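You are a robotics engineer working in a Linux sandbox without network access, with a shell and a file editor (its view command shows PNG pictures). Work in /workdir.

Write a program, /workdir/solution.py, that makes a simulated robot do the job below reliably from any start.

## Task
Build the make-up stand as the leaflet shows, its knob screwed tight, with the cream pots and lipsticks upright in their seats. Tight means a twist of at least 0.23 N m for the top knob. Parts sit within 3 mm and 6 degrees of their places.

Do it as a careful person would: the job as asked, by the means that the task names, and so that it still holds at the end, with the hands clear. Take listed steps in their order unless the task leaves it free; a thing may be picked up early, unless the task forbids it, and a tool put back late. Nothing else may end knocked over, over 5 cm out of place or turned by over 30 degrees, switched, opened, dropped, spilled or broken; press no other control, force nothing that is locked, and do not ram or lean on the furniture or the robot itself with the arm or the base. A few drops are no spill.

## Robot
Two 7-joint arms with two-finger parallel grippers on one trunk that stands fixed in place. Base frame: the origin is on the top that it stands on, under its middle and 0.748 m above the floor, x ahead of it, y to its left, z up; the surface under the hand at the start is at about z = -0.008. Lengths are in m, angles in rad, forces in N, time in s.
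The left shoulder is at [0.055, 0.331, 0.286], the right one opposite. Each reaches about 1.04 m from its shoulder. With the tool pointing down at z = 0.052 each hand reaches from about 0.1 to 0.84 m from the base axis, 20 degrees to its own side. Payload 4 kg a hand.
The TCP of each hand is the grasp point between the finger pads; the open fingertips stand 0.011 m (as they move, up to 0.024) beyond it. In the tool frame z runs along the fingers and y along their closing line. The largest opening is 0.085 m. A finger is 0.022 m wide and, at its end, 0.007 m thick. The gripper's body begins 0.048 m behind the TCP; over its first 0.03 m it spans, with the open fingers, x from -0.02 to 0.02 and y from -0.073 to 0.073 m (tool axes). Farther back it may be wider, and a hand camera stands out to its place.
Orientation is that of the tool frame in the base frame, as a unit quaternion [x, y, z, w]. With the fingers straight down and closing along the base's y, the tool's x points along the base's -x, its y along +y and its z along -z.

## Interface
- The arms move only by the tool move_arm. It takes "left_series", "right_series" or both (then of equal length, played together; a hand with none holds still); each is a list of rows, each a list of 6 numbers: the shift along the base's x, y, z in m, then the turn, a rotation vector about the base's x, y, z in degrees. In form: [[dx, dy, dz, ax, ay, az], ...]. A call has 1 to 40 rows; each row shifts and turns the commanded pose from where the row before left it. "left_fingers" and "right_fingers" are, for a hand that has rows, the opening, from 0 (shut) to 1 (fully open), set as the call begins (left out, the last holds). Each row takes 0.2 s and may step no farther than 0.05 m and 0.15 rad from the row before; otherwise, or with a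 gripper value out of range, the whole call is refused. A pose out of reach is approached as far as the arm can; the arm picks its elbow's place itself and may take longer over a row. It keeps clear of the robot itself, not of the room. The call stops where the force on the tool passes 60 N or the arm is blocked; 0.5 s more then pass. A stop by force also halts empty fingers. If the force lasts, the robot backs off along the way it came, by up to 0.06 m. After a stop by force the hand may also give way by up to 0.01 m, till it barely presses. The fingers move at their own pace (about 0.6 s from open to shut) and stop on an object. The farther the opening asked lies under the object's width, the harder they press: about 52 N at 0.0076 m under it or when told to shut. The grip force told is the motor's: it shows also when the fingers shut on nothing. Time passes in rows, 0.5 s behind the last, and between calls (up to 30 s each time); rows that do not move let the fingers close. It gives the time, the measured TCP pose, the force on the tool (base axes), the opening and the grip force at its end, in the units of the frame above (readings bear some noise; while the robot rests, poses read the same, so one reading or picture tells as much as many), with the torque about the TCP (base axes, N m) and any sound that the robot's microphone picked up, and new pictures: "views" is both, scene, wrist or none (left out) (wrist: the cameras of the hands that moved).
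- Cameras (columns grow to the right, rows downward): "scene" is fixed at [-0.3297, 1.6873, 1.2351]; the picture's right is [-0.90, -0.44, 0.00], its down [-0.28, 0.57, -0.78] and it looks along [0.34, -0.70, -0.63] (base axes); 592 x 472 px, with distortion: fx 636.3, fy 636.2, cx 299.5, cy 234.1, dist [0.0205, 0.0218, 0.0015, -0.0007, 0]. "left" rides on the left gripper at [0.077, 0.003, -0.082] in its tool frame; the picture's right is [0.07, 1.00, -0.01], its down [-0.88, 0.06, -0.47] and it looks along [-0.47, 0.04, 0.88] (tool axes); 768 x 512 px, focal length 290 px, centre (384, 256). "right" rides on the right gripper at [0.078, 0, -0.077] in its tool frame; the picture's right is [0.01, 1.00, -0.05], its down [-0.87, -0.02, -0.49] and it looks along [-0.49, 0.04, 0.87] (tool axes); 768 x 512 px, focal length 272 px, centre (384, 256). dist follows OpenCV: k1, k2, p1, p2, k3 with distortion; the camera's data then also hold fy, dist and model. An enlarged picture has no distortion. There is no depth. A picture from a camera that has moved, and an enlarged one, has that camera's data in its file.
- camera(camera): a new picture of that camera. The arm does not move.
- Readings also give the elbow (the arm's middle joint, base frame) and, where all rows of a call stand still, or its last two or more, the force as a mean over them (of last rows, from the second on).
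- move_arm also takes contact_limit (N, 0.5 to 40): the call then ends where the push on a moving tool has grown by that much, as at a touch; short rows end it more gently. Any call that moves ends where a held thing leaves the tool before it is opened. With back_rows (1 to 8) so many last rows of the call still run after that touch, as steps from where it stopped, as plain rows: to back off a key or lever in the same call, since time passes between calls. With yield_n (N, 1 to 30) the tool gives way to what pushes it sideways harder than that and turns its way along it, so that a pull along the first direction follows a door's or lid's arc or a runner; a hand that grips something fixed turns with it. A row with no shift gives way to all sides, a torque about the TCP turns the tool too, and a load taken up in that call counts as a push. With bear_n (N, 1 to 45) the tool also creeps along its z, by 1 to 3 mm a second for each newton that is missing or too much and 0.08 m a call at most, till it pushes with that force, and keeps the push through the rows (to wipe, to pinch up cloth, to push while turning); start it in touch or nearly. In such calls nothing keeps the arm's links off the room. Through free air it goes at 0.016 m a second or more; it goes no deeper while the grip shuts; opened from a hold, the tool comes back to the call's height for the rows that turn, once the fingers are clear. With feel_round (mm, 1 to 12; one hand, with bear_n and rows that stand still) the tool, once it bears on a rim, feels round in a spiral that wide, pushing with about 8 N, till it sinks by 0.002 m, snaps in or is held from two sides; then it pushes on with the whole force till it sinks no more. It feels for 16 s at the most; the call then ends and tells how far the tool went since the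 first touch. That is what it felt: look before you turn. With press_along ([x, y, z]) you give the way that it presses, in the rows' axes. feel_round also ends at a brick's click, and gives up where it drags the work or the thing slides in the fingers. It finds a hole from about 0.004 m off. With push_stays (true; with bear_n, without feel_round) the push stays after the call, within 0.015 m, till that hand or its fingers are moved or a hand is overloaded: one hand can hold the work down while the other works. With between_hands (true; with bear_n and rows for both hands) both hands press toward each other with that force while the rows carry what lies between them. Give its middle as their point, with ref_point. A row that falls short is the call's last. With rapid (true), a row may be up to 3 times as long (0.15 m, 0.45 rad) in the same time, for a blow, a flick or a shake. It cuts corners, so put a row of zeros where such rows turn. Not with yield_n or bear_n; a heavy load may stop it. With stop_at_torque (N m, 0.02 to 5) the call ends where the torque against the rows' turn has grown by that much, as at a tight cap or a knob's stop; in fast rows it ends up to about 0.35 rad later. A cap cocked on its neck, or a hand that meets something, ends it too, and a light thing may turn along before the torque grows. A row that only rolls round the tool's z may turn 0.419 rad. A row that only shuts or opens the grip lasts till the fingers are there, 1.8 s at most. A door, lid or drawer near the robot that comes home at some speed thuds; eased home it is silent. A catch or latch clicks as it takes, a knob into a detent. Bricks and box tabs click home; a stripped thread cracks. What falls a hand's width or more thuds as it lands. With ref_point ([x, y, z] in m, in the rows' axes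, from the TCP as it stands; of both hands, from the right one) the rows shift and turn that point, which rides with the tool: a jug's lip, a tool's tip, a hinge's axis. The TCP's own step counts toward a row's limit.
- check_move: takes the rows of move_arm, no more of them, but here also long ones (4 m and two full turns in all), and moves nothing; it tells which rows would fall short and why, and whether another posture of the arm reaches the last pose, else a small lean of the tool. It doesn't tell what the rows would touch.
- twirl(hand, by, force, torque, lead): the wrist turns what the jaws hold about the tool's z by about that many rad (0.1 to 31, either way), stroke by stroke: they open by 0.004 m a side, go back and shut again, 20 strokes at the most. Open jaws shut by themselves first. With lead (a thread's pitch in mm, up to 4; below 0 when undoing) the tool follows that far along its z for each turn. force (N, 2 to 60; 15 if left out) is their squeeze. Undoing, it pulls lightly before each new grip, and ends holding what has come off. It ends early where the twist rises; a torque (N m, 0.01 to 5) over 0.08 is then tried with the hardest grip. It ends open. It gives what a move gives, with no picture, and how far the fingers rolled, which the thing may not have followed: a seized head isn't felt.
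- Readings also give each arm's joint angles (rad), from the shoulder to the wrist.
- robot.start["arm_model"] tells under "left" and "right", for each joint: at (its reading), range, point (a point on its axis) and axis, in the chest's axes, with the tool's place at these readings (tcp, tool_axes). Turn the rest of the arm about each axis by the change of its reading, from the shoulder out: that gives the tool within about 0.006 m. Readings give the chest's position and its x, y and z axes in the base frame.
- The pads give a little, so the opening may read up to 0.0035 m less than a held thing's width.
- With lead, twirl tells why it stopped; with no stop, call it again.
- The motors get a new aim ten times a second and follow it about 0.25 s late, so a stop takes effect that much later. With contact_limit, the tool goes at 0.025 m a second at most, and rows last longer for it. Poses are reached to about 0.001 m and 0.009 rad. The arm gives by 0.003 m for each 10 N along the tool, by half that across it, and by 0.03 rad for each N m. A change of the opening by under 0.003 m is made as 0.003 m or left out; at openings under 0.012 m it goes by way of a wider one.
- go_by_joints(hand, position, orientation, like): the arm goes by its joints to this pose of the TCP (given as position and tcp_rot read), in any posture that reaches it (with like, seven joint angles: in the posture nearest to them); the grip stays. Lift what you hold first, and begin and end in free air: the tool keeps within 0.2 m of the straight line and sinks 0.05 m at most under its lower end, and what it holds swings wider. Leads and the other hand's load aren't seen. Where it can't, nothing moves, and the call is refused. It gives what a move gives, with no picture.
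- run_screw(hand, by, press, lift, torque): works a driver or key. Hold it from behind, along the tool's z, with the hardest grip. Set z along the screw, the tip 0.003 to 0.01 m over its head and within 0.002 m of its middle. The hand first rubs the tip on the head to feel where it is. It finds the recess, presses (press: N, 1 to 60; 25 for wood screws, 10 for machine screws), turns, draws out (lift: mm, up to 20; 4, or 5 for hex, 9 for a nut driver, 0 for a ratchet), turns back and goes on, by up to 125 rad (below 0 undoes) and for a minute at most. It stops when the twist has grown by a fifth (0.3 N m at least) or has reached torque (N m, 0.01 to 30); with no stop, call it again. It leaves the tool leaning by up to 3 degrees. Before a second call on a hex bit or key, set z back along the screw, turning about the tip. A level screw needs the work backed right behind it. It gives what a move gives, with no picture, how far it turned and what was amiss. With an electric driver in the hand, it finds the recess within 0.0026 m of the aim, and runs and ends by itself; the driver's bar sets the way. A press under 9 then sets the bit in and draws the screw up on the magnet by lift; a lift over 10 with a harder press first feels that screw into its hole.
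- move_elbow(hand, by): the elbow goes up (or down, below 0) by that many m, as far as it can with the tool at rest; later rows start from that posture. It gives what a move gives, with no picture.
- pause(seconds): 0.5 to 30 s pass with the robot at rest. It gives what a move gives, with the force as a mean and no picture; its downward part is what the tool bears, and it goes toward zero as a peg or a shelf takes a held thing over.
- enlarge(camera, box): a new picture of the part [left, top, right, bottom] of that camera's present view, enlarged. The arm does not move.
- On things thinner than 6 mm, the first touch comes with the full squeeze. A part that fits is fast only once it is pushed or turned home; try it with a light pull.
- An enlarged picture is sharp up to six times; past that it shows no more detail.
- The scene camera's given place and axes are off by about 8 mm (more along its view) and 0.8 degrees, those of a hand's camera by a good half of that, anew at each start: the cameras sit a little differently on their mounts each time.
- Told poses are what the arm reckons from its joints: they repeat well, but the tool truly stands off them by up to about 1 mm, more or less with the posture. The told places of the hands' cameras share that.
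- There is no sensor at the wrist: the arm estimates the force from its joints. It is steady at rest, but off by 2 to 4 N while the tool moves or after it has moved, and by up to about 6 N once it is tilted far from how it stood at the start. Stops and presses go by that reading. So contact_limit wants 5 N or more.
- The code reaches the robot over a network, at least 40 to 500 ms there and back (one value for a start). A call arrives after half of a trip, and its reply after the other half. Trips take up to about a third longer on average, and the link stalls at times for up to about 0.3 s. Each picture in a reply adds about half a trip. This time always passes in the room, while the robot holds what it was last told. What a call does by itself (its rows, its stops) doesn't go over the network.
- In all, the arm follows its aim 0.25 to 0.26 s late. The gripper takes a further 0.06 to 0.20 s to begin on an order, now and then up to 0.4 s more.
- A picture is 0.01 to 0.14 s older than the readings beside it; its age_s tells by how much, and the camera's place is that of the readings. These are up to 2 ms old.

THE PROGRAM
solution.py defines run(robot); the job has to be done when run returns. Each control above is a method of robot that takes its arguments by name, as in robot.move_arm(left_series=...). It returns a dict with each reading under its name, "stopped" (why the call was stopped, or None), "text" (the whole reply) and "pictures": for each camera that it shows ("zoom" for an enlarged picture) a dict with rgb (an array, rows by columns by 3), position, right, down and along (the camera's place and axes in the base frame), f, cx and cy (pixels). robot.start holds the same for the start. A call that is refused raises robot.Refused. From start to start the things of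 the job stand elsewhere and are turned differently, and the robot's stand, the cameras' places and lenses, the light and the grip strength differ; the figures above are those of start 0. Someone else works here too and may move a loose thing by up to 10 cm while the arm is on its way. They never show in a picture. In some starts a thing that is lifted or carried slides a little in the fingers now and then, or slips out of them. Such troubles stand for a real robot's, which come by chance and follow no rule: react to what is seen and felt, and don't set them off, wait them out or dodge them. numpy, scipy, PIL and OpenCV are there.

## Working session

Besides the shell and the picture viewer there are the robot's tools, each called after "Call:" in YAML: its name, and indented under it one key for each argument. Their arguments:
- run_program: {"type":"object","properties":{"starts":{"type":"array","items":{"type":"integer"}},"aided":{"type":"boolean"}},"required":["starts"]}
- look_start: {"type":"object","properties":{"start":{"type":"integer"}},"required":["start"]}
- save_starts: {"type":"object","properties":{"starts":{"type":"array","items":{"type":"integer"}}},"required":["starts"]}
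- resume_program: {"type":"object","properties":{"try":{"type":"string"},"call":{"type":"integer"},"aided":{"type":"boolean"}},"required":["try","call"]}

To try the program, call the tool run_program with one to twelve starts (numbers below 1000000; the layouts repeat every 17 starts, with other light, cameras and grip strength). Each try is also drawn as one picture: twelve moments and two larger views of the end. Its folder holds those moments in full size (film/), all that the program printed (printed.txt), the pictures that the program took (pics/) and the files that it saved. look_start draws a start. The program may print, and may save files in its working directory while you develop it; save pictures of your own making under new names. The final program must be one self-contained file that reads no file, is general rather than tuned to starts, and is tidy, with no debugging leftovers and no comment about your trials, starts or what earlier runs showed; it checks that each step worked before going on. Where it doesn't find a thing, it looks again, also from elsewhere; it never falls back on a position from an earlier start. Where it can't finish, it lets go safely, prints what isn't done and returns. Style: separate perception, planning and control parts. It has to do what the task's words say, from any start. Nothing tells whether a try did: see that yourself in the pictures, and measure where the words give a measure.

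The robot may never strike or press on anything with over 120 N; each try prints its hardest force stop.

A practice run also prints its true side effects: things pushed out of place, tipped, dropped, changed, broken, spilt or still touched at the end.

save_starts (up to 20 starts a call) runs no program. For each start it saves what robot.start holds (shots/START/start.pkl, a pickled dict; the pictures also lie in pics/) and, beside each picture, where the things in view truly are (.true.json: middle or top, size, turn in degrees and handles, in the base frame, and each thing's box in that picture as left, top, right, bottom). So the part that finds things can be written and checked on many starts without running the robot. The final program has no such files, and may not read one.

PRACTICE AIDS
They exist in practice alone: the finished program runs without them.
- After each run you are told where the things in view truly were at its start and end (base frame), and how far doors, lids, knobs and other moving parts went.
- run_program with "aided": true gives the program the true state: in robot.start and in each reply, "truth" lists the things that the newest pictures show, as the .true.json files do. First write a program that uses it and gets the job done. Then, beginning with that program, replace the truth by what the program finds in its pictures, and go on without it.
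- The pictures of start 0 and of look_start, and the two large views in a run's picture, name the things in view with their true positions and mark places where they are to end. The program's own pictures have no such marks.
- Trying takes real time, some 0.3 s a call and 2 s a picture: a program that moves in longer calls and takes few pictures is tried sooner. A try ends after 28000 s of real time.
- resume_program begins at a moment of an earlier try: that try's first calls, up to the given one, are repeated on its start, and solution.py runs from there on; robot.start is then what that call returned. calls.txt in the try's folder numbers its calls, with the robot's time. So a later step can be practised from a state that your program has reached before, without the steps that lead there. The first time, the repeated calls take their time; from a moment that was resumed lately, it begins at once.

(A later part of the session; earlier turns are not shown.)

```bash
cd /workdir && cat src/dd_close.py src/e_scene.py
```

```text
# =====================================================================================
# Perception: parts from close by
# =====================================================================================

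def presence(thing, view, others):
    """The share of a thing's unhidden spots that show its colour, or 1 if too few are in sight to tell."""
    patch = thing.shape.patch
    points = apply(thing.pose, np.vstack([patch.mean(0) + share * (patch[::len(patch) // 30 + 1] - patch.mean(0)) for share in (0.4, 0.8)]))
    seen = in_sight(points, view, others)
    mask = cv2.dilate(view.masks[thing.shape.colour], np.ones((5, 5), np.uint8))
    return sample(mask, view.project(points[seen])).mean() if seen.mean() > 0.3 else 1.0


def bears_out(fit, thing, view, others, least):
    """Whether a fit shows that the thing is there: by most of its edges, or by a least share of them and its colour."""
    return fit.quality > 0.8 or (fit.quality > least and presence(thing.at(fit.pose), view, others) > 0.3)


def is_gone(thing, view, others):
    """Whether a view shows that a thing is not where it was."""
    small = thing.shape.radius < 0.06
    if small and presence(thing, view, others) > 0.15:
        return False
    fit = Fit(thing, [view], loose_doubt(thing, 0.003), others, 4 * MM, spacing=2 * fine_spacing(thing))
    return fit.quality < 0.6 if small else fit.count > 120 and fit.quality < 0.4


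def refound(thing, views, others, first):
    """A loose thing as close views show it, or None if it is not there. Later views only shift it on its level."""
    turns = [0] if not thing.shape.symmetry else range(-42, 43, 3) if first and thing.kind in ("foot", "sleeve") else (-3, 0, 3)
    start = slide(turned(thing, turns), views[-1], others, 5 * MM)
    doubt = loose_doubt(thing, 0.003) if first else [0.002, 0.002, 0.0002, 0.002, 0.002, 0.05]
    fit = Fit(start, views, doubt, others, spacing=fine_spacing(thing))
    shot("find", views[-1], thing, fit, others)  #dev
    return thing.at(fit.pose) if bears_out(fit, thing, views[-1], others, 0.5 if thing.shape.symmetry else 0.35) else None


def fine_spacing(thing):
    return 1.5 * MM if thing.shape.radius > 0.06 else 0.8 * MM


def gripped(thing, view, others, tool):
    """The fit of a thing between the fingers. It counts as having slid only if that fits clearly better."""
    closing = tool[:3, 1]
    axes = np.c_[unit(np.cross(closing, UP)), closing, np.cross(unit(np.cross(closing, UP)), closing)]
    steady = Fit(thing, [view], [0.0007, 0.0007, 0.0002, 0.01, 0.015, 0.01], others, 2 * MM, axes, spacing=fine_spacing(thing))
    shot("held", view, thing, steady, others)  #dev
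    if steady.weakest > 0.8:
        return steady
    swung = [thing.at(tool @ pose(axes=rot_y(angle * DEG)) @ inverse(tool) @ thing.pose) for angle in range(-20, 21, 4)]
    slid = Fit(slide(swung, view, others, 0.01, axes[:, ::2]), [view], [0.003, 0.0007, 0.003, 0.01, 0.1, 0.01], others, 2 * MM,
               axes, spacing=fine_spacing(thing))
    better = slid.quality > steady.quality - 0.02 and slid.quality + slid.weakest > steady.quality + steady.weakest + 0.2
    shot("slid", view, thing, slid, others, better)  #dev
    return slid if better else steady


def as_left(thing, views, others):
    """A thing that has just been let go as close views show it, or None if it is not there."""
    for start in (thing, slide([thing.at(raised(thing.pose, up * MM)) for up in range(0, 25, 4)], views[0], others, 6 * MM)):
        fit = Fit(start, views, [0.001] * 3 + [0.03] * 3, others, 2.5 * MM, spacing=fine_spacing(thing))
        shot("left", views[0], thing, fit, others)  #dev
        if bears_out(fit, thing, views[0], others, 0.6 if thing.shape.symmetry else 0.45):
            return thing.at(fit.pose)
    return None


# =====================================================================================
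# Perception: what is known of the work place
# =====================================================================================

class Place:
    """Where a part belongs, in the foot's frame, and on which part.

    entry is how far above that it meets the stand first; proud is how far above that it rests until screwed down.
    """

    def __init__(self, kind, frame, carrier=None, entry=0.0, proud=0.0):
        self.kind, self.frame, self.carrier, self.entry, self.proud = kind, frame, carrier, entry, proud


def leaflet_steps(shapes, u):
    """The places that each step of the leaflet fills."""
    foot = Place("foot", pose())

    def on_post(kind, height, proud=0.0):
        return Place(kind, pose(UP * height * u), foot, (STUD_TOP - height) * u, proud * u)

    def on_tier(kind, tier, frames, entry):
        return [Place(kind, tier.frame @ frame, tier, (entry - TIER_FLOOR) * u) for frame in frames]

    large, small = on_post("large tier", FOOT_TOP), on_post("small tier", FOOT_TOP + HUB_TOP + SLEEVE_TOP)
    return [[foot], [large],
            on_tier("long divider", large, shapes["large tier"].slots, HUB_TOP),
            on_tier("pot", large, shapes["large tier"].seats, 11.5),
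            [on_post("sleeve", FOOT_TOP + HUB_TOP)], [small],
            on_tier("short divider", small, shapes["small tier"].slots, HUB_TOP),
            [on_post("knob", FOOT_TOP + 2 * HUB_TOP + SLEEVE_TOP, proud=7.0)],
            on_tier("lipstick", small, shapes["small tier"].seats, 19.5)]


class Scene:
    """The room, the loose parts, and the stand with the places on it that are filled."""

    def __init__(self, room, scale):
        self.room, self.unit, self.shapes = room, scale * MM, kit_shapes(scale)
        self.steps = leaflet_steps(self.shapes, self.unit)
        self.places = [place for step in self.steps for place in step]
        self.knob_place = next(place for place in self.places if place.proud)
        self.loose, self.racks, self.filled, self.last_seen = [], [], [], []
        self.stand, self.stand_sure = pose(), False

    def part_at(self, place):
        return Thing(place.kind, self.shapes[place.kind], self.stand @ place.frame)

    def goal(self, place):
        return raised(self.part_at(place).pose, place.proud)

    def open_places(self):
        """What is still to be filled of the first step that is not done."""
        return next(filter(None, ([place for place in step if place not in self.filled] for step in self.steps)), [])

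    def built(self, but=None):
        return [self.part_at(place) for place in self.filled if place is not but]

    def things(self):
        return self.loose + self.racks + self.built()

    def near(self, thing):
        """The other things that may hide some of a thing."""
        return [other for other in self.things() if other is not thing and
                norm(other.middle - thing.middle) < other.shape.bound + thing.shape.bound + 0.1]

    def stock(self, kind):
        return [thing for thing in self.loose if thing.kind == kind]

    def missing(self):
        """How many parts of each kind are neither built in nor known to be somewhere."""
        return Counter(place.kind for place in self.places if place not in self.filled) - \
            Counter(thing.kind for thing in self.loose)

    def take_in(self, thing):
        """Adds a loose part. The rack under a divider is of the table's colour, so it is assumed rather than seen."""
        self.loose.append(thing)
        self.room.explain(thing.corners)
        if "divider" in thing.kind and tilt_of(thing.pose) < 0.5 and not self.filled:
            self.racks.append(Thing("rack", self.shapes["rack"], upright(*thing.middle[:2], self.room.level, yaw_of(thing.pose))))
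            self.room.explain(self.racks[-1].corners)

    def lose(self, things):
        self.loose = [thing for thing in self.loose if thing not in things]
        self.last_seen = [thing.middle for thing in things] + self.last_seen[-1:]

    def settled(self, thing):
        """The thing standing squarely on the table, if it seems to."""
        if may_sit_askew(thing) or thing.pose[2, 3] > self.room.level + 0.01:
            return thing
        return thing.at(upright(*thing.middle[:2], self.room.level, yaw_of(thing.pose)))

    def anchors(self, place):
        """The built parts that tell where a place is: its tier, or else the top tier and the post."""
        if place.carrier.kind != "foot":
            return [place.carrier]
        return [other for other in self.filled if "tier" in other.kind][-1:] + [place.carrier]

    def _covered(self, anchor):
        return anchor.kind == "foot" and len(self.filled) > 1

    def bare_corners(self, anchor):
        """The corners of as much of a built part as can be seen from above."""
        corners = self.part_at(anchor).corners
        return corners[corners[:, 2] > self.stand[2, 3] + 0.1] if self._covered(anchor) else corners

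    def sight_stand(self, anchor, place, view, turns=(-3, 0, 3)):
        """Moves the stand to where a view shows a built part, most exactly at a place. Tells whether it shows it."""
        part = self.part_at(anchor)
        others = self.built(but=anchor) + self.loose
        if self._covered(anchor):
            fit = Fit(part, [view], [0.001, 0.001, 0.0001, 0.0005, 0.0005, 0.01], others, 2.5 * MM, spacing=0.7 * MM)
        else:
            fit = Fit(slide(turned(part, turns), view, others, 6 * MM), [view], [0.003, 0.003, 0.001, 0.004, 0.004, 0.05], others)
        shot("stand", view, part, fit, others)  #dev
        if fit.quality > 0.55:
            frame, point = fit.pose @ inverse(anchor.frame), place.frame[:3, 3] + UP * place.entry
            self.stand = upright(*apply(frame, point), yaw_of(frame)) @ pose(-point)
        self.stand_sure = fit.quality > 0.55 or self._covered(anchor)
        return self.stand_sure

    def supposing(self, **changes):
        other = copy.copy(self)
        vars(other).update(changes)
        return other
```

```bash
cd /workdir && cat src/f_kin.py src/g_space.py
```

```text
# =====================================================================================
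# Planning: kinematics
# =====================================================================================

class Kinematics:
    """Forward and inverse kinematics of one arm, for many postures at once."""

    def __init__(self, model, chest):
        self.at = np.array(model["at"])
        self.limits = np.array(model["range"])
        self.points = apply(chest, model["point"])
        self.axes = unit(np.array(model["axis"]) @ chest[:3, :3].T)
        self.tool = chest @ pose(model["tcp"], rot(rotvec(np.array(model["tool_axes"]).T)))
        tool, points, axes = (value[0] for value in self.forward(np.zeros((1, 7))))
        self.signs = np.sign(axes[:, 1] + axes[:, 2])
        self.shoulder = np.r_[points[0, :2], points[1, 2]]
        self.upper, self.lower, self.hand = np.diff([points[1, 2], points[3, 2], points[5, 2], tool[2, 3]])
        self.tool_at_zero = tool[:3, :3]

    def forward(self, joints):
        """Tool poses, and each joint's place and axis."""
        count = len(joints)
        frame = np.tile(np.eye(4), (count, 1, 1))
        points, axes = np.zeros((2, count, 7, 3))
        for i in range(7):
            points[:, i] = frame[:, :3, :3] @ self.points[i] + frame[:, :3, 3]
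            axes[:, i] = frame[:, :3, :3] @ self.axes[i]
            step = np.tile(np.eye(4), (count, 1, 1))
            step[:, :3, :3] = rot(np.outer(joints[:, i] - self.at[i], self.axes[i]))
            step[:, :3, 3] = self.points[i] - step[:, :3, :3] @ self.points[i]
            frame = frame @ step
        return frame @ self.tool, points, axes

    def follow(self, joints, targets, rounds=4):
        """The postures nearest to the given ones that reach the targets, and whether they do."""
        joints = np.array(joints, float)
        for remaining in range(rounds, -1, -1):
            tool, points, axes = self.forward(joints)
            error = np.c_[targets[:, :3, 3] - tool[:, :3, 3],
                          rotvec(targets[:, :3, :3] @ tool[:, :3, :3].transpose(0, 2, 1))]
            if not remaining:
                return joints, norm(error) < 2e-3
            columns = np.concatenate([np.cross(axes, tool[:, None, :3, 3] - points), axes], axis=2)
            gram = columns.transpose(0, 2, 1) @ columns + 1e-5 * np.eye(6)
            joints += np.clip((columns @ np.linalg.solve(gram, error[..., None]))[..., 0], -0.5, 0.5)

    def solve(self, targets, swivel):
        """Postures for the targets with the elbow swung sideways from its highest place by swivel."""
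        reach = targets[:, :3, 3] - self.hand * targets[:, :3, 2] - self.shoulder
        length = np.clip(norm(reach), 0.15, self.upper + self.lower - 0.005)
        along = unit(reach)
        side = unit(np.cross(UP, along))
        out = np.cross(along, side) * math.cos(swivel) + side * math.sin(swivel)
        ahead = (length ** 2 + self.upper ** 2 - self.lower ** 2) / (2 * length)
        elbow = along * ahead[:, None] + out * np.sqrt(np.maximum(self.upper ** 2 - ahead ** 2, 0))[:, None]
        hinge = unit(np.cross(elbow, along))
        upper, lower = unit(elbow), unit(along * length[:, None] - elbow)
        forearm = np.stack([np.cross(hinge, lower), hinge, lower], axis=2)
        shoulder = self._ball_joint(np.stack([np.cross(hinge, upper), hinge, upper], axis=2), 2)
        wrist = self._ball_joint(forearm.transpose(0, 2, 1) @ targets[:, :3, :3] @ self.tool_at_zero.T, 0)
        bend = np.arccos(np.clip((upper * lower).sum(1), -1, 1))
        joints, reached = self.follow(np.c_[shoulder, bend, wrist] * self.signs, targets)
        return wrap(joints), reached

    @staticmethod
    def _ball_joint(axes, small):
        """Turns about z, y and z that give the axes, the one at index small within a quarter turn."""
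        angles = np.c_[np.arctan2(axes[:, 1, 2], axes[:, 0, 2]), np.arccos(np.clip(axes[:, 2, 2], -1, 1)),
                       np.arctan2(axes[:, 2, 1], -axes[:, 2, 0])]
        other = wrap(angles * [1, -1, 1] + [math.pi, 0, math.pi])
        return np.where(np.abs(angles[:, [small]]) > math.pi / 2, other, angles)

    def margins(self, joints):
        """How far each joint is from the end of its range."""
        return np.minimum(joints - self.limits[:, 0], self.limits[:, 1] - joints)


# =====================================================================================
# Planning: free room, postures and routes
# =====================================================================================

# The robot's camera mast, as rods of (one end, the other, radius).
MAST = [((0, 0, 0), (0, 0, 0.03), 0.053), ((-0.1, 0, 0.08), (0.045, 0, 0.08), 0.033), ((0, 0, 0.09), (-0.27, 0, 1.09), 0.028)]


class Space:
    """The room left free by what stands on the table, known or not, and by rods that stand for the robot.

    It is kept as maps of the greatest height within several distances of each spot.
    """

    STEP, UNIT = Room.STEP / 2, 0.1 * MM
    RINGS = np.array([0, 1, 2, 3, 4, 6, 8, 10, 13, 16, 20, 25, 31, 38, 46])

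    def __init__(self, room, things, rods=()):
        self.level, self.rods = room.level, list(rods)
        self.maps = self._room_maps(room, room.changes).copy()
        for thing in things:
            low, patch = self._thing_maps(thing.shape, thing.pose.tobytes())
            window = self.maps[low[0]:, low[1]:][:len(patch), :patch.shape[1]]
            np.maximum(window, patch[:len(window), :window.shape[1]], out=window)

    @classmethod
    def _spread(cls, heights):
        maps = [np.int16(heights / cls.UNIT)]
        for inner, ring in zip(cls.RINGS, cls.RINGS[1:]):
            source, more = (maps[0], ring) if ring <= 4 else (maps[-1], ring - inner)
            maps.append(cv2.dilate(source, np.uint8(np.hypot(*np.mgrid[-more:more + 1, -more:more + 1]) <= more + 0.3)))
        return cv2.merge(maps)

    @classmethod
    @functools.lru_cache(1)
    def _room_maps(cls, room, _changes):
        return cls._spread((room.heights() + np.float32(room.level)).repeat(2, 0).repeat(2, 1))

    @classmethod
    @functools.lru_cache(100)
    def _thing_maps(cls, shape, pose_bytes):
        """The first cell of a window round a thing, and the maps within it."""
        frame = np.frombuffer(pose_bytes).reshape(4, 4)
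        cells = (apply(frame, shape.corners)[:, :2] - Room.CORNER) / cls.STEP
        low = np.maximum(cells.min(0).astype(int) - cls.RINGS[-1], 0)
        heights = np.full(np.ptp(cells, axis=0).astype(int) + 2 * cls.RINGS[-1] + 2, -1.0)
        for solid in shape.solids:
            corners = apply(frame, solid.corners)
            covered = np.argwhere(fill(np.zeros(heights.shape, np.uint8), (corners[:, :2] - Room.CORNER) / cls.STEP - low, 1))
            if tilt_of(frame) < 3 * DEG:
                spots = np.c_[(covered + low) * cls.STEP + Room.CORNER, np.full(len(covered), corners[:, 2].mean())]
                covered = covered[solid.distance(apply(inverse(frame), spots)) < 0]
            np.maximum.at(heights, tuple(covered.T), corners[:, 2].max())
        return low, cls._spread(heights)

    def with_rods(self, rods):
        space = copy.copy(self)
        space.rods = self.rods + list(rods)
        return space

    def tops(self, points):
        """The greatest height within each of the rings round the points."""
        cells = np.clip(((points[..., :2] - Room.CORNER) / self.STEP).round(), 0, np.array(self.maps.shape[:2]) - 1).astype(int)
        return self.maps[cells[..., 0], cells[..., 1]] * np.float32(self.UNIT)

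    def top_within(self, points, distance):
        return self.tops(points)[..., min(np.searchsorted(self.RINGS * self.STEP, distance), len(self.RINGS) - 1)]

    def clearance(self, centres, radii):
        """The least gap that each set of balls leaves."""
        above = np.maximum(np.float32(centres[..., 2:]) - self.tops(centres), 0)
        gaps = np.sqrt((above ** 2 + np.float32(np.r_[0, self.RINGS[:-1] + 0.5] * self.STEP) ** 2).min(-1))
        for start, end, radius in self.rods:
            along, away = np.subtract(end, start), centres - start
            share = np.clip(away @ along / (along @ along), 0, 1)
            gaps = np.minimum(gaps, norm(away - share[..., None] * along) - radius)
        return (gaps - radii).min(-1)

    def hand_clearance(self, tools, balls):
        return self.clearance(balls[:, :3] @ tools[:, :3, :3].transpose(0, 2, 1) + tools[:, None, :3, 3], balls[:, 3])


def crowding(gaps, least, ample):
    """A cost that grows from nothing at an ample gap to one at the least, and is endless below that."""
    return np.where(gaps < least, np.inf, np.clip((ample - gaps) / (ample - least), 0, 1) ** 2)


class Reach:
    """Where an arm can go in a space with a hand and load that are given as balls."""

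    SWIVELS = (0, 0.35, -0.35, 0.7, -0.7)
    LEAST_MARGINS = np.array([0.15, 0.06, 0.15, 0.05, 0.15, 0.06, 0.2])
    RUNG, FLOOR, CEILING = 0.04, 0.085, 0.5

    def __init__(self, kinematics, space, balls):
        self.kinematics, self.space, self.balls = kinematics, space, balls

    def _arm_clearance(self, places):
        shoulder, elbow, wrist = self.kinematics.shoulder, places[:, None, 3], places[:, None, 5]
        upper = shoulder + np.linspace(0.5, 1, 5)[:, None] * (elbow - shoulder)
        lower = elbow + np.linspace(0.15, 1, 6)[:, None] * (wrist - elbow)
        return self.space.clearance(np.concatenate([upper, lower], axis=1), 0.068)

    def clearance(self, joints):
        tools, places, _ = self.kinematics.forward(joints)
        return np.minimum(self._arm_clearance(places), self.space.hand_clearance(tools, self.balls))

    def _strain(self, joints):
        """A cost for being near the joints' limits, a stretched elbow or wrist, or obstacles with the arm."""
        return crowding(self.kinematics.margins(joints), self.LEAST_MARGINS, self.LEAST_MARGINS + 0.25).sum(1) + \
            crowding(joints[:, 3], 0.3, 0.7) + crowding(np.abs(joints[:, 5]), 0.15, 0.4) + \
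            crowding(self._arm_clearance(self.kinematics.forward(joints)[1]), 0.012, 0.04)

    def postures(self, targets, rise=0.0, least=MM):
        """The best posture for each tool pose from which the tool can also go up by rise, and its cost."""
        room = 2 * crowding(self.space.hand_clearance(targets, self.balls), least, least + 0.012)
        joints, costs = np.zeros((len(targets), 7)), np.full(len(targets), np.inf)
        for swivel in self.SWIVELS:
            index = np.flatnonzero(room + abs(swivel) < costs)
            if not len(index):
                continue
            low, reached = self.kinematics.solve(targets[index], swivel)
            cost = room[index] + abs(swivel) + np.where(reached, self._strain(low), np.inf)
            if rise:
                high, reached = self.kinematics.follow(low, raised(targets[index], rise), 5)
                cost += np.where(reached & (np.abs(high - low).max(1) < 1.2), self._strain(high) / 2, np.inf)
            better = cost < costs[index]
            joints[index[better]], costs[index[better]] = low[better], cost[better]
        return joints, costs

    def straight(self, joints, shift, least=MM):
        """The posture after a straight move of the tool, or None if the arm cannot make it."""
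        tool, joints = self.kinematics.forward(joints[None])[0], joints[None]
        least = min(least, self.clearance(joints)[0] - MM)
        for share in np.linspace(0, 1, math.ceil(norm(shift) / 0.02) + 1)[1:]:
            joints, reached = self.kinematics.follow(joints, shifted(tool, share * shift), 2)
            if not reached[0] or self.kinematics.margins(joints).min() < 0.02 or joints[0, 3] < 0.2 or \
                    self.clearance(joints)[0] < least:
                return None
        return joints[0]

    def _ladder(self, joints):
        """The posture and those straight above it."""
        rungs = [joints]
        for _ in np.arange(self.kinematics.forward(joints[None])[0][0, 2, 3] + self.RUNG, self.CEILING, self.RUNG):
            higher = self.straight(rungs[-1], self.RUNG * UP)
            if higher is None:
                break
            rungs.append(higher)
        return rungs

    def _aloft(self, joints, least):
        """Which postures are clear of everything, even of a small part that has been moved unseen."""
        lowest = (self.kinematics.forward(joints)[0][:, 2] @ np.c_[self.balls[:, :3], np.ones(len(self.balls))].T - self.balls[:, 3])
        return (lowest.min(1) > self.space.level + self.FLOOR) & (self.clearance(joints) > least)

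    def _free(self, start, end, least):
        shares = np.linspace(0, 1, int(np.abs(end - start).max() / 0.05) + 3)[:, None]
        return all(self._aloft(start + part * (end - start), least).all() for part in (shares[::4], shares))

    def route(self, start, end, detours=()):
        """Postures that lead from above start to above end by turning the joints evenly, or None."""
        ups, downs = self._ladder(start), self._ladder(end)
        for by_way_of, least in itertools.product([[]] + [[each] for each in detours], (0.022, 0.008)):
            firsts, lasts = ([(i, rungs[i]) for i in np.flatnonzero(self._aloft(np.array(rungs), least))]
                             for rungs in (ups, downs))
            for (_, first), (_, last) in sorted(itertools.product(firsts, lasts), key=lambda pair: pair[0][0] + pair[1][0]):
                way = [first, *by_way_of, last]
                if all(self._free(one, other, least) for one, other in zip(way, way[1:])):
                    return way
        return None


def arm_rods(kinematics, joints):
    """An arm at a posture, as rods."""
    tool, places, _ = (value[0] for value in kinematics.forward(joints[None]))
    palm, camera, tips = apply(tool, [(0, 0, -0.07), (0.07, 0, -0.125), (0, 0, -0.01)])
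    return [(kinematics.shoulder, places[3], 0.075), (places[3], places[5], 0.068), (places[5], palm, 0.075),
            (palm, camera, 0.055), (palm, tips, 0.05)]
```

```bash
cd /workdir && cat src/h_plan.py src/i_arm.py
```

```text
# =====================================================================================
# Planning: grasps, transfers, views and the building site
# =====================================================================================

class Hold:
    """A way to grip a part: tool poses in its frame, one for each lean, that take the fingers down to a point."""

    def __init__(self, lowest, yaw, width, depth, leans, beyond=8 * MM, cost=0.0):
        leans = np.array(leans) * DEG
        self.width, self.opening, self.depth = width, width + 0.0125, depth
        self.costs = cost + leans ** 2
        self.grasps = np.array([pose(lowest + UP * (beyond * math.cos(lean) + 0.011 * abs(math.sin(lean))), tool_axes(yaw, lean))
                                @ pose(UP * (beyond - finger_reach(width))) for lean in leans])


def holds(thing, u):
    """The ways to grip a part."""
    kind, shape = thing.kind, thing.shape

    def up_to(lean):
        return range(-lean, lean + 1, 10)

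    def by_top(depth, leans, **more):
        return Hold(UP * (shape.height - depth * u), 0, 2 * shape.half[1], depth * u, leans, **more)

    if kind == "foot":
        return [Hold(UP * (POST_TOP - 25) * u, 0, 2 * shape.solids[1].half[1], (STUD_TOP - POST_TOP + 25) * u, up_to(40))]
    if "tier" in kind:
        rim, lowest = shape.radius - TIER_WALL * u / 2, TIER_FLOOR * u + 3.5 * MM
        ways = [Hold(heading(turn * DEG) * rim + UP * lowest, (turn + side) * DEG, TIER_WALL * u,
                     shape.solids[0].top - lowest, up_to(20), beyond=4 * MM, cost=1)
                for turn in (22.5, 67.5) for side in (-90, 90)]
        by_hub = Hold(UP * (HUB_TOP - 8.3) * u, 0, 2 * HUB_HALF * u, 8.3 * u, up_to(10), beyond=3 * MM)
        return ways + [by_hub] * (kind == "small tier")
    if "divider" in kind:
        return [by_top(18 if kind == "long divider" else 16, up_to(40), beyond=6 * MM)]
    if kind in ("pot", "knob"):
        return [by_top(24 if kind == "pot" else 17, up_to(50), beyond=7 * MM)]
    if tilt_of(thing.pose) > 1:
        return [by_top(32, (-80, -70, -60, -50, 50, 60, 70, 80), beyond=3 * MM)]
    return [by_top(26 if kind == "lipstick" else 18, up_to(50))]


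def like_turns(symmetry):
    """The turns round z that leave a part looking the same."""
    count = symmetry or 24
    return np.array([upright(0, 0, 0, 2 * math.pi * i / count) for i in range(count)])


def viewing_poses(mount, point, leans, ranges, yaws=range(0, 360, 30)):
    """Tool poses that show a point in the part of the picture that the fingers leave free. Lean 0 looks straight down."""
    aside = 10 * DEG
    sight = np.array([-math.sin(aside), 0, math.cos(aside)])
    return np.array([pose(point, tool_axes(yaw * DEG, lean * DEG - aside)) @ pose(-mount[:3, 3] - distance * sight)
                     for yaw in yaws for lean in leans for distance in ranges])


Option = namedtuple("Option", "cost arm tool joints")
Transfer = namedtuple("Transfer", "cost arm thing hold grasp joints")
NO_TRANSFER = Transfer(np.inf, *[None] * 5)
HOVER = 0.07  # how far above a grip the hand stops to look
LOOKING_WIDTH = 0.014  # an opening at which the fingers hide little
STRADDLING_WIDTH, STRADDLING_WAY = 0.016, 0.035  # the opening at which, and the way by which, they go over a divider


def by_cost(choices):
    """Those of the choices that are possible, the cheapest first."""
    return sorted((choice for choice in choices if choice.cost < np.inf), key=lambda choice: choice.cost)


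def effort(joints, others):
    return 0.3 * np.abs(joints - others).max(-1)


class Planner:
    """Chooses arms, grasps and postures. One arm works at a time while the other rests out of its way."""

    def __init__(self, arms):
        self.arms = arms
        self.trunk = MAST + [(arm.kinematics.shoulder * [1, 1, 0], arm.kinematics.shoulder, 0.062) for arm in arms]

    def space(self, scene, but=None):
        return Space(scene.room, [thing for thing in scene.things() if thing is not but], self.trunk)

    def other(self, arm):
        return self.arms[arm is self.arms[0]]

    def reach(self, arm, space, balls, other_joints=None):
        other = self.other(arm)
        rods = arm_rods(other.kinematics, other.rest if other_joints is None else other_joints)
        return Reach(arm.kinematics, space.with_rods(rods), balls)

    def start_cost(self, arm, joints):
        """What it takes to get an arm to these postures, and the other one out of its way."""
        return effort(joints, arm.joints) + effort(self.other(arm).joints, self.other(arm).rest)

    def options(self, arm, space, tools, balls, rise=0.0, least=MM):
        """An option for each tool pose, of endless cost if the arm cannot take it."""
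        joints, costs = self.reach(arm, space, balls).postures(tools, rise, least)
        return [Option(cost, arm, *rest) for cost, *rest in zip(costs + self.start_cost(arm, joints), tools, joints)]

    def rests(self, arm, space):
        """Options for an arm to wait high up, drawn in and turned outward."""
        shoulder = arm.kinematics.shoulder
        sides = [(side * DEG, yaw * DEG) for side in range(-90, 91, 30) for yaw in (-90, 0, 90)]
        tools = np.array([pose(shoulder + heading(side) * 0.28 + UP * 0.17, tool_axes(side + yaw)) for side, yaw in sides])
        joints, costs = self.reach(arm, space, hand_balls(0.06), self.other(arm).joints).postures(tools, least=0.025)
        costs += [abs(side - math.copysign(1, shoulder[1])) + 0.1 * abs(yaw) for side, yaw in sides]
        return by_cost(Option(cost, arm, *rest) for cost, *rest in zip(costs, tools, joints))

    def looks(self, space, point, leans, ranges, arms):
        """Options to look at a point with an empty hand."""
        return by_cost(option for arm in arms for option in self.options(
            arm, space, viewing_poses(arm.mount, point, leans, ranges), hand_balls(LOOKING_WIDTH), least=0.025))

    def overviews(self, scene, interest, visited, radius):
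        """For each spot not yet visited that is within radius of one of interest, the options to look down on it."""
        spots = np.mgrid[0:0.9:0.05, -1:1.05:0.05].reshape(2, -1).T
        apart, away = (np.min([np.full(len(spots), np.inf)] + [norm(spots - point[:2]) for point in points], axis=0)
                       for points in (visited, interest))
        costs = away + sum(0.3 * norm(spots - point) for point in visited[-1:])
        space = self.space(scene)
        for index in sorted(np.flatnonzero((apart > 0.13) & (away < radius)), key=costs.__getitem__):
            arms = [arm for arm in self.arms if norm(spots[index] - arm.kinematics.shoulder[:2]) < 0.75]
            yield self.looks(space, np.r_[spots[index], scene.room.level], [0], [0.53, 0.44], arms)

    @staticmethod
    def detours(arm, joints):
        """Postures by way of which an arm may get to a posture that it cannot swing to directly."""
        turns = (arm.rest[0], (arm.joints[0] + joints[0]) / 2, 0)
        return [np.r_[turn, arm.rest[1:6], roll] for roll in ((arm.joints[6] + joints[6]) / 2, joints[6], arm.joints[6])
                for turn in turns]

    def grips(self, arm, space, hold, frame, symmetry, rise):
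        """Postures and costs for gripping a part at a pose, indexed by the hold's lean and by the part's like turns."""
        tools = frame @ like_turns(symmetry) @ hold.grasps[:, None]
        joints, costs = self.reach(arm, space, hand_balls(hold.opening)).postures(tools.reshape(-1, 4, 4), rise)
        return joints.reshape(*tools.shape[:2], 7), costs.reshape(tools.shape[:2])

    def transfers(self, scene, things, goals, rise):
        """For each of the things, the best transfer to each of the goals."""
        table, placings = [[NO_TRANSFER] * len(goals) for _ in things], {}
        for row, thing in zip(table, things):
            space, symmetry = self.space(scene, but=thing), thing.shape.symmetry
            for arm, hold in itertools.product(self.arms, holds(thing, scene.unit)):
                picks, pick_costs = self.grips(arm, space, hold, thing.pose, symmetry, HOVER)
                pick_costs = pick_costs + hold.costs[:, None] + self.start_cost(arm, picks)
                for column, goal in enumerate(goals if pick_costs.min() < np.inf else []):
                    key = arm, hold.grasps.tobytes(), column
                    if key not in placings:
                        placings[key] = self.grips(arm, space, hold, goal, symmetry, rise)
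                    puts, put_costs = placings[key]
                    costs = pick_costs[:, :, None] + put_costs[:, None] + effort(picks[:, :, None], puts[:, None])
                    lean, turn, _ = np.unravel_index(costs.argmin(), costs.shape)
                    if costs.min() < row[column].cost:
                        grasp = like_turns(symmetry)[turn] @ hold.grasps[lean]
                        row[column] = Transfer(costs.min(), arm, thing, hold, grasp, picks[lean, turn])
        return table

    def pairings(self, scene, places):
        """Loose parts matched to places of one step, as (transfer, place), the cheapest first."""
        things = scene.stock(places[0].kind)
        goals = [scene.goal(place) for place in places]
        table = self.transfers(scene, things, goals, max(places[0].entry + 0.03, HOVER))
        costs = np.reshape([[min(transfer.cost, 99) for transfer in row] for row in table], (len(things), len(places)))
        pairs = [(table[row][column], places[column]) for row, column in zip(*linear_sum_assignment(costs))]
        return sorted((pair for pair in pairs if pair[0].cost < np.inf), key=lambda pair: pair[0].cost)

    def free_spots(self, scene, radius, near):
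        """Spots among the kit with bare table to a radius round them, the nearest to a point first."""
        level, space = scene.room.level, self.space(scene)
        spots = np.mgrid[0.16:0.66:0.03, -0.75:0.76:0.03, level:level + 1].reshape(3, -1).T
        spots = spots[(space.top_within(spots, min(radius + 0.03, 0.09)) < level + 0.004) & (norm(spots - scene.stand[:3, 3]) < 0.4)]
        spots = spots[norm(spots - scene.stand[:3, 3]) > scene.shapes["large tier"].radius + radius + 0.05]
        awkward = np.min([np.abs(norm((spots - arm.kinematics.shoulder)[:, :2]) - 0.45) for arm in self.arms], axis=0)
        chosen = []
        for spot in spots[np.argsort(norm((spots - near)[:, :2]) + 2 * np.maximum(awkward - 0.08, 0))]:
            chosen += [spot] if all(norm(spot - other) > 0.08 for other in chosen) else []
        return chosen[:12]

    def staging(self, scene, things, places):
        """A transfer of one of the things to a free spot that serves one of the places, and that goal; or None."""
        for thing in things:
            yaws = range(0, 360 // thing.shape.symmetry, 45) if thing.shape.symmetry else [0]
            goals = [upright(*spot, yaw * DEG) for spot in self.free_spots(scene, thing.shape.radius, thing.middle) for yaw in yaws]
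            rest = [other for other in scene.loose if other is not thing]
            for transfer, goal in zip(self.transfers(scene, [thing], goals, HOVER)[0], goals):
                if transfer.cost < np.inf and (not places or by_cost(self.transfers(
                        scene.supposing(loose=rest), [thing.at(goal)], [scene.goal(place) for place in places], HOVER)[0])):
                    return transfer, goal
        return None

    def screwing(self, scene):
        """Options for one hand to straddle a long divider and for the other to turn the knob, or None."""
        knob = scene.part_at(scene.knob_place)
        hold = holds(knob, scene.unit)[0]
        space, choices = self.space(scene.supposing(filled=[place for place in scene.filled if not place.proud])), []
        for turner in self.arms:
            tools = knob.pose @ like_turns(0) @ hold.grasps[hold.costs.argmin()]
            turning = by_cost(self.options(turner, space, tools, hand_balls(hold.opening), HOVER))
            if not turning or space.hand_clearance(tools, hand_balls(hold.opening)).min() < MM:
                continue
            start = min(turning, key=lambda option: abs(option.joints[6]) + option.cost)
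            axis = start.tool[:3, 3] + np.outer([0.05, 0.11, 0.17, 0.3], UP)
            swept = space.with_rods([(axis[0], axis[1], 0.08), (axis[2], axis[3], 0.125)])
            tools = np.array([scene.part_at(place).pose @ pose(np.array([30, 0, 33]) * scene.unit, tool_axes(side, lean * math.cos(side)))
                              @ pose(-0.017 * UP) for place in scene.filled if place.kind == "long divider"
                              for side in (0, math.pi) for lean in np.radians([40, 50, 60, 70])])
            holder = self.other(turner)
            joints, costs = self.reach(holder, swept, hand_balls(STRADDLING_WIDTH), start.joints).postures(
                tools @ pose(-STRADDLING_WAY * UP), 0.04)
            reached = holder.kinematics.follow(joints, tools)[1]
            choices += [(option.cost + start.cost, option, start) for option in by_cost(
                Option(cost, holder, *rest) for cost, *rest in zip(np.where(reached, costs, np.inf), tools, joints))]
        return min(choices, key=lambda choice: choice[0])[1:] if choices else None

    @staticmethod
    def in_the_way(scene, stand):
        """The loose things that have to go before the stand can be built at a pose."""
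        def gap_to(thing):
            return norm((thing.corners - stand[:3, 3])[:, :2]).min()

        radii = {"large tier": scene.shapes["foot"].radius, "foot": -1}
        return [thing for thing in scene.loose + scene.racks if
                gap_to(thing) < radii.get(thing.kind, scene.shapes["large tier"].radius) + 0.012]

    def extra_moves(self, scene, stand, most):
        """How many moves beyond the leaflet's it takes to build the stand at a pose, if fewer than most."""
        cleared = self.in_the_way(scene, stand)
        extra = len(cleared)
        scene = scene.supposing(stand=stand, filled=scene.steps[0],
                                loose=[thing for thing in scene.loose if thing not in cleared and thing.kind != "foot"])
        for places in scene.steps[1:]:
            kind, served = places[0].kind, [place for _, place in self.pairings(scene, places)]
            extra += (len(scene.stock(kind)) - len(served)) * (3 if "divider" in kind else 1.2)
            scene = scene.supposing(filled=scene.filled + places, loose=[thing for thing in scene.loose if thing.kind != kind])
            if extra >= most or not all(self._reachable(scene, place) for place in places if place not in served) or \
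                    (places[0].proud and not self.screwing(scene)):
                note("site fails at", kind, extra, len(served))  #dev
                return np.inf
        return extra

    def _reachable(self, scene, place):
        part, space = scene.part_at(place), self.space(scene)
        return any(self.grips(arm, space, hold, part.pose, part.shape.symmetry, HOVER)[1].min() < np.inf
                   for arm in self.arms for hold in holds(part, scene.unit))

    def site(self, scene, foot):
        """The pose at which to build the stand: where the foot is, unless another saves work."""
        def clutter(stand):
            return sum(1 if thing.shape.radius < 0.025 else 99 for thing in self.in_the_way(scene, stand))

        best = foot.pose
        least = self.extra_moves(scene, best, 20) if clutter(best) < 20 else np.inf
        if least <= 1:
            return best
        level = scene.room.level
        spots = np.mgrid[0.24:0.55:0.02, -0.5:0.51:0.02, level:level + 1].reshape(3, -1).T
        spots = spots[self.space(scene.supposing(loose=[], racks=[])).top_within(spots, 0.09) < level + 0.004]
        strain = np.max([np.abs(norm((spots - arm.kinematics.shoulder)[:, :2]) - 0.46) for arm in self.arms], axis=0)
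        ranks = np.array([clutter(pose(spot)) for spot in spots]) + 10 * strain + norm(spots - foot.pose[:3, 3])
        tried = []
        for spot in spots[[index for index in np.argsort(ranks) if ranks[index] < 20]]:
            if len(tried) >= 10 or any(norm(spot - other) < 0.05 for other in tried) or clutter(pose(spot)) + 1 >= least:
                continue
            tried.append(spot)
            cleared = self.in_the_way(scene, pose(spot))
            bare = scene.supposing(loose=[thing for thing in scene.loose if thing not in cleared])
            for stand in (upright(*spot, yaw * DEG) for yaw in (0, 45)):
                if clutter(stand) + 1 < least and self.transfers(bare, [foot], [stand], HOVER)[0][0].cost < np.inf:
                    extra = 1 + self.extra_moves(scene, stand, min(least - 1, 20))
                    note("site", spot, yaw_of(stand), extra)  #dev
                    best, least = (stand, extra) if extra < least else (best, least)
        return best


# =====================================================================================
# Control: one arm with its gripper and camera
# =====================================================================================

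class Trouble(Exception):
    """A step did not go as planned."""


class NoRoute(Trouble):
    """No way is free for an arm."""


class Dropped(Trouble):
    """The hand has lost what it held."""


class Arm:
    """load is the thing that the hand holds, with its pose in the tool's frame, and hold is the way it is held."""

    FULL_WIDTH = 0.085
    FREE_BOX = (166, 0, 602, 290)  # the part of the picture beyond the fingers

    def __init__(self, robot, name):
        start = robot.start
        self.robot, self.name = robot, name
        self.kinematics = Kinematics(start["arm_model"][name], pose(start["chest position"], np.array(start["chest axes"]).T))
        self.load = self.hold = self.palette = self.way_out = None
        self._read(start)
        self.rest = self.joints
        self.first_view = View(start["pictures"][name])
        self.mount, self.correction = inverse(self.pose) @ self.first_view.told, pose()

    def _read(self, reply):
        def reading(name):
            return reply[f"{self.name}_{name}"]

        self.pose = pose(reading("position"), Rotation.from_quat(reading("tcp_rot")).as_matrix())
        self.joints = self.kinematics.follow([reading("joint angles")], self.pose[None], 2)[0][0]
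        self.width, self.squeeze, self.twist = reading("width"), reading("gripper_force"), reading("moment")[2]
        self.stopped = reply["stopped"]
        trace(self, reply)  #dev
        if self.load and ("left the tool" in (self.stopped or "") or self.squeeze < 0.5 or
                          self.width < max(self.hold.width - 4 * MM, MM)):
            kind, self.load = self.load.kind, None
            raise Dropped(f"the {kind} slipped out of the fingers")

    @property
    def held(self):
        return self.load.at(self.pose @ self.load.pose)

    def balls(self):
        """The hand as it is now, with its load."""
        return np.vstack([hand_balls(self.width)] + ([thing_balls(self.load)] if self.load else []))

    def _order(self, control, **arguments):
        try:
            reply = control(**arguments)
        except self.robot.Refused as refusal:
            raise Trouble(f"the {self.name} arm refused to move: {refusal}") from None
        self._read(reply)

    def _rows(self, rows, opening=None, **limits):
        if opening is not None:
            limits[f"{self.name}_fingers"] = float(np.clip(opening / self.FULL_WIDTH, 0, 1))
        rows = np.array(rows) / np.repeat([1, DEG], 3)
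        self._order(self.robot.move_arm, **{f"{self.name}_series": rows.tolist()}, **limits)

    def _rows_through(self, targets, step):
        rows = []
        for start, end in zip([self.pose, *targets], targets):
            count = max(math.ceil((gap(start, end) / [step, 0.12]).max()), 1)
            rows += [difference(end, start) / count] * count
        return rows

    def _check_arrival(self, target):
        if self.stopped or (gap(self.pose, target) > [0.006, 0.04]).any():
            raise Trouble(f"the {self.name} arm did not get where it was sent: {self.stopped or 'out of reach'}")

    def move(self, *targets, opening=None):
        """Moves the tool in straight lines through the poses."""
        self._rows(self._rows_through(targets, 0.025 if self.load else 0.04), opening)
        self._check_arrival(targets[-1])

    def rise_to(self, height, opening=None):
        """Goes straight up to a height, as far as the arm can."""
        self._rows(self._rows_through([raised(self.pose, max(height - self.pose[2, 3], 0))], 0.04), opening)

    def feel(self, target, force=8):
        """Moves towards a pose till the tool meets that much force. Returns how far it stopped short."""
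        self._rows(self._rows_through([target], 0.02), contact_limit=force)
        return gap(self.pose, target)[0]

    def swing(self, joints):
        """Turns all joints evenly to a posture."""
        start = self.joints
        for share in np.linspace(0, 1, math.ceil(np.abs(joints - start)[:6].max() / 1.1 + 1e-9) + 1)[1:]:
            like = start + share * (joints - start)
            target = self.kinematics.forward(like[None])[0][0]
            self._order(self.robot.go_by_joints, hand=self.name, position=target[:3, 3].tolist(), like=like.tolist(),
                        orientation=Rotation.from_matrix(target[:3, :3]).as_quat().tolist())
            self._check_arrival(target)

    def travel(self, route, target):
        """Goes up to the route, along it, and down to the target."""
        first, last = self.kinematics.forward(np.array([route[0], route[-1]]))[0]
        if gap(first, self.pose)[0] > 0.01:
            self.move(first)
        for joints in route[1:]:
            self.swing(joints)
        if gap(last, target)[0] > 0.01:
            self.move(target)

    def open_to(self, opening):
        self._rows([np.zeros(6)], opening)

    def grip(self, width):
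        """Grips a sturdy thing hard, and tells whether it has the expected width."""
        self.open_to(width - 0.008)
        return self.squeeze > 5 and -min(3.5 * MM, width - MM) < self.width - width < 2.5 * MM

    def grip_gently(self, width):
        """Shuts a little farther each time till the fingers just bear on a fragile thing, and tells whether they do."""
        for under in np.arange(0.8, 2.7, 0.33) * MM:
            if self.width < width + 2 * MM:
                self.open_to(width + 4 * MM)
            self.open_to(width - under)
            if self.squeeze >= 1.7:
                return True
        return False

    def roll(self, angle, step, sink=0.0, **limits):
        """Turns the upright tool clockwise, as seen from above, by step in each row."""
        count = max(math.ceil(abs(angle) / step - 1e-6), 1)
        self._rows([np.array([0, 0, -sink, 0, 0, -angle]) / count] * count, **limits)

    def room_to_roll(self):
        """How far the wrist can still turn the upright tool clockwise."""
        low, high = self.kinematics.limits[6]
        return self.joints[6] - low if self.kinematics.forward(self.joints[None])[2][0, 6, 2] > 0 else high - self.joints[6]

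    def inch_round(self, twist):
        """Turns on in small steps till two readings show the twist, and tells whether they did."""
        readings = 0
        for _ in range(min(14, int(self.room_to_roll() / 0.06) - 2)):
            self.roll(0.06, 0.03)
            readings += self.twist >= twist
            if readings == 2:
                return True
        return False

    def _view(self, picture, of_load=False):
        view = View(picture, self.correction, self.outlook(self.pose).screens[:1 if of_load else None])
        if self.palette:
            view.masks = self.palette.masks(view)
        return view

    def outlook(self, tool):
        """A view without a picture of its own, which tells what the camera would have before it at a tool pose."""
        view = copy.copy(self.first_view)
        view.camera = tool @ self.mount @ self.correction
        view.screens = [Thing("hand", hand_shape(self.width, MM), tool)]
        view.screens += [self.load.at(tool @ self.load.pose)] if self.load else []
        return view

    def look(self, points, margin=0.012, of_load=False):
        """An enlarged view of the points and of a margin round them."""
        outlook = self.outlook(self.pose)
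        pixels, border = outlook.project(points), margin / outlook.pixel_size(points.mean(0))
        low = np.clip(pixels.min(0) - border, 0, outlook.size - 64)
        high = np.clip(pixels.max(0) + border, low + 64, outlook.size)
        reply = self.robot.enlarge(camera=self.name, box=np.r_[low, high].astype(int).tolist())
        return self._view(reply["pictures"]["zoom"], of_load)

    def wide_view(self):
        return self._view(self.robot.camera(camera=self.name)["pictures"][self.name])

    def overview(self):
        """The whole picture, and an enlarged one of what lies beyond the fingers."""
        return [self.wide_view(), self._view(self.robot.enlarge(camera=self.name, box=list(self.FREE_BOX))["pictures"]["zoom"])]
```

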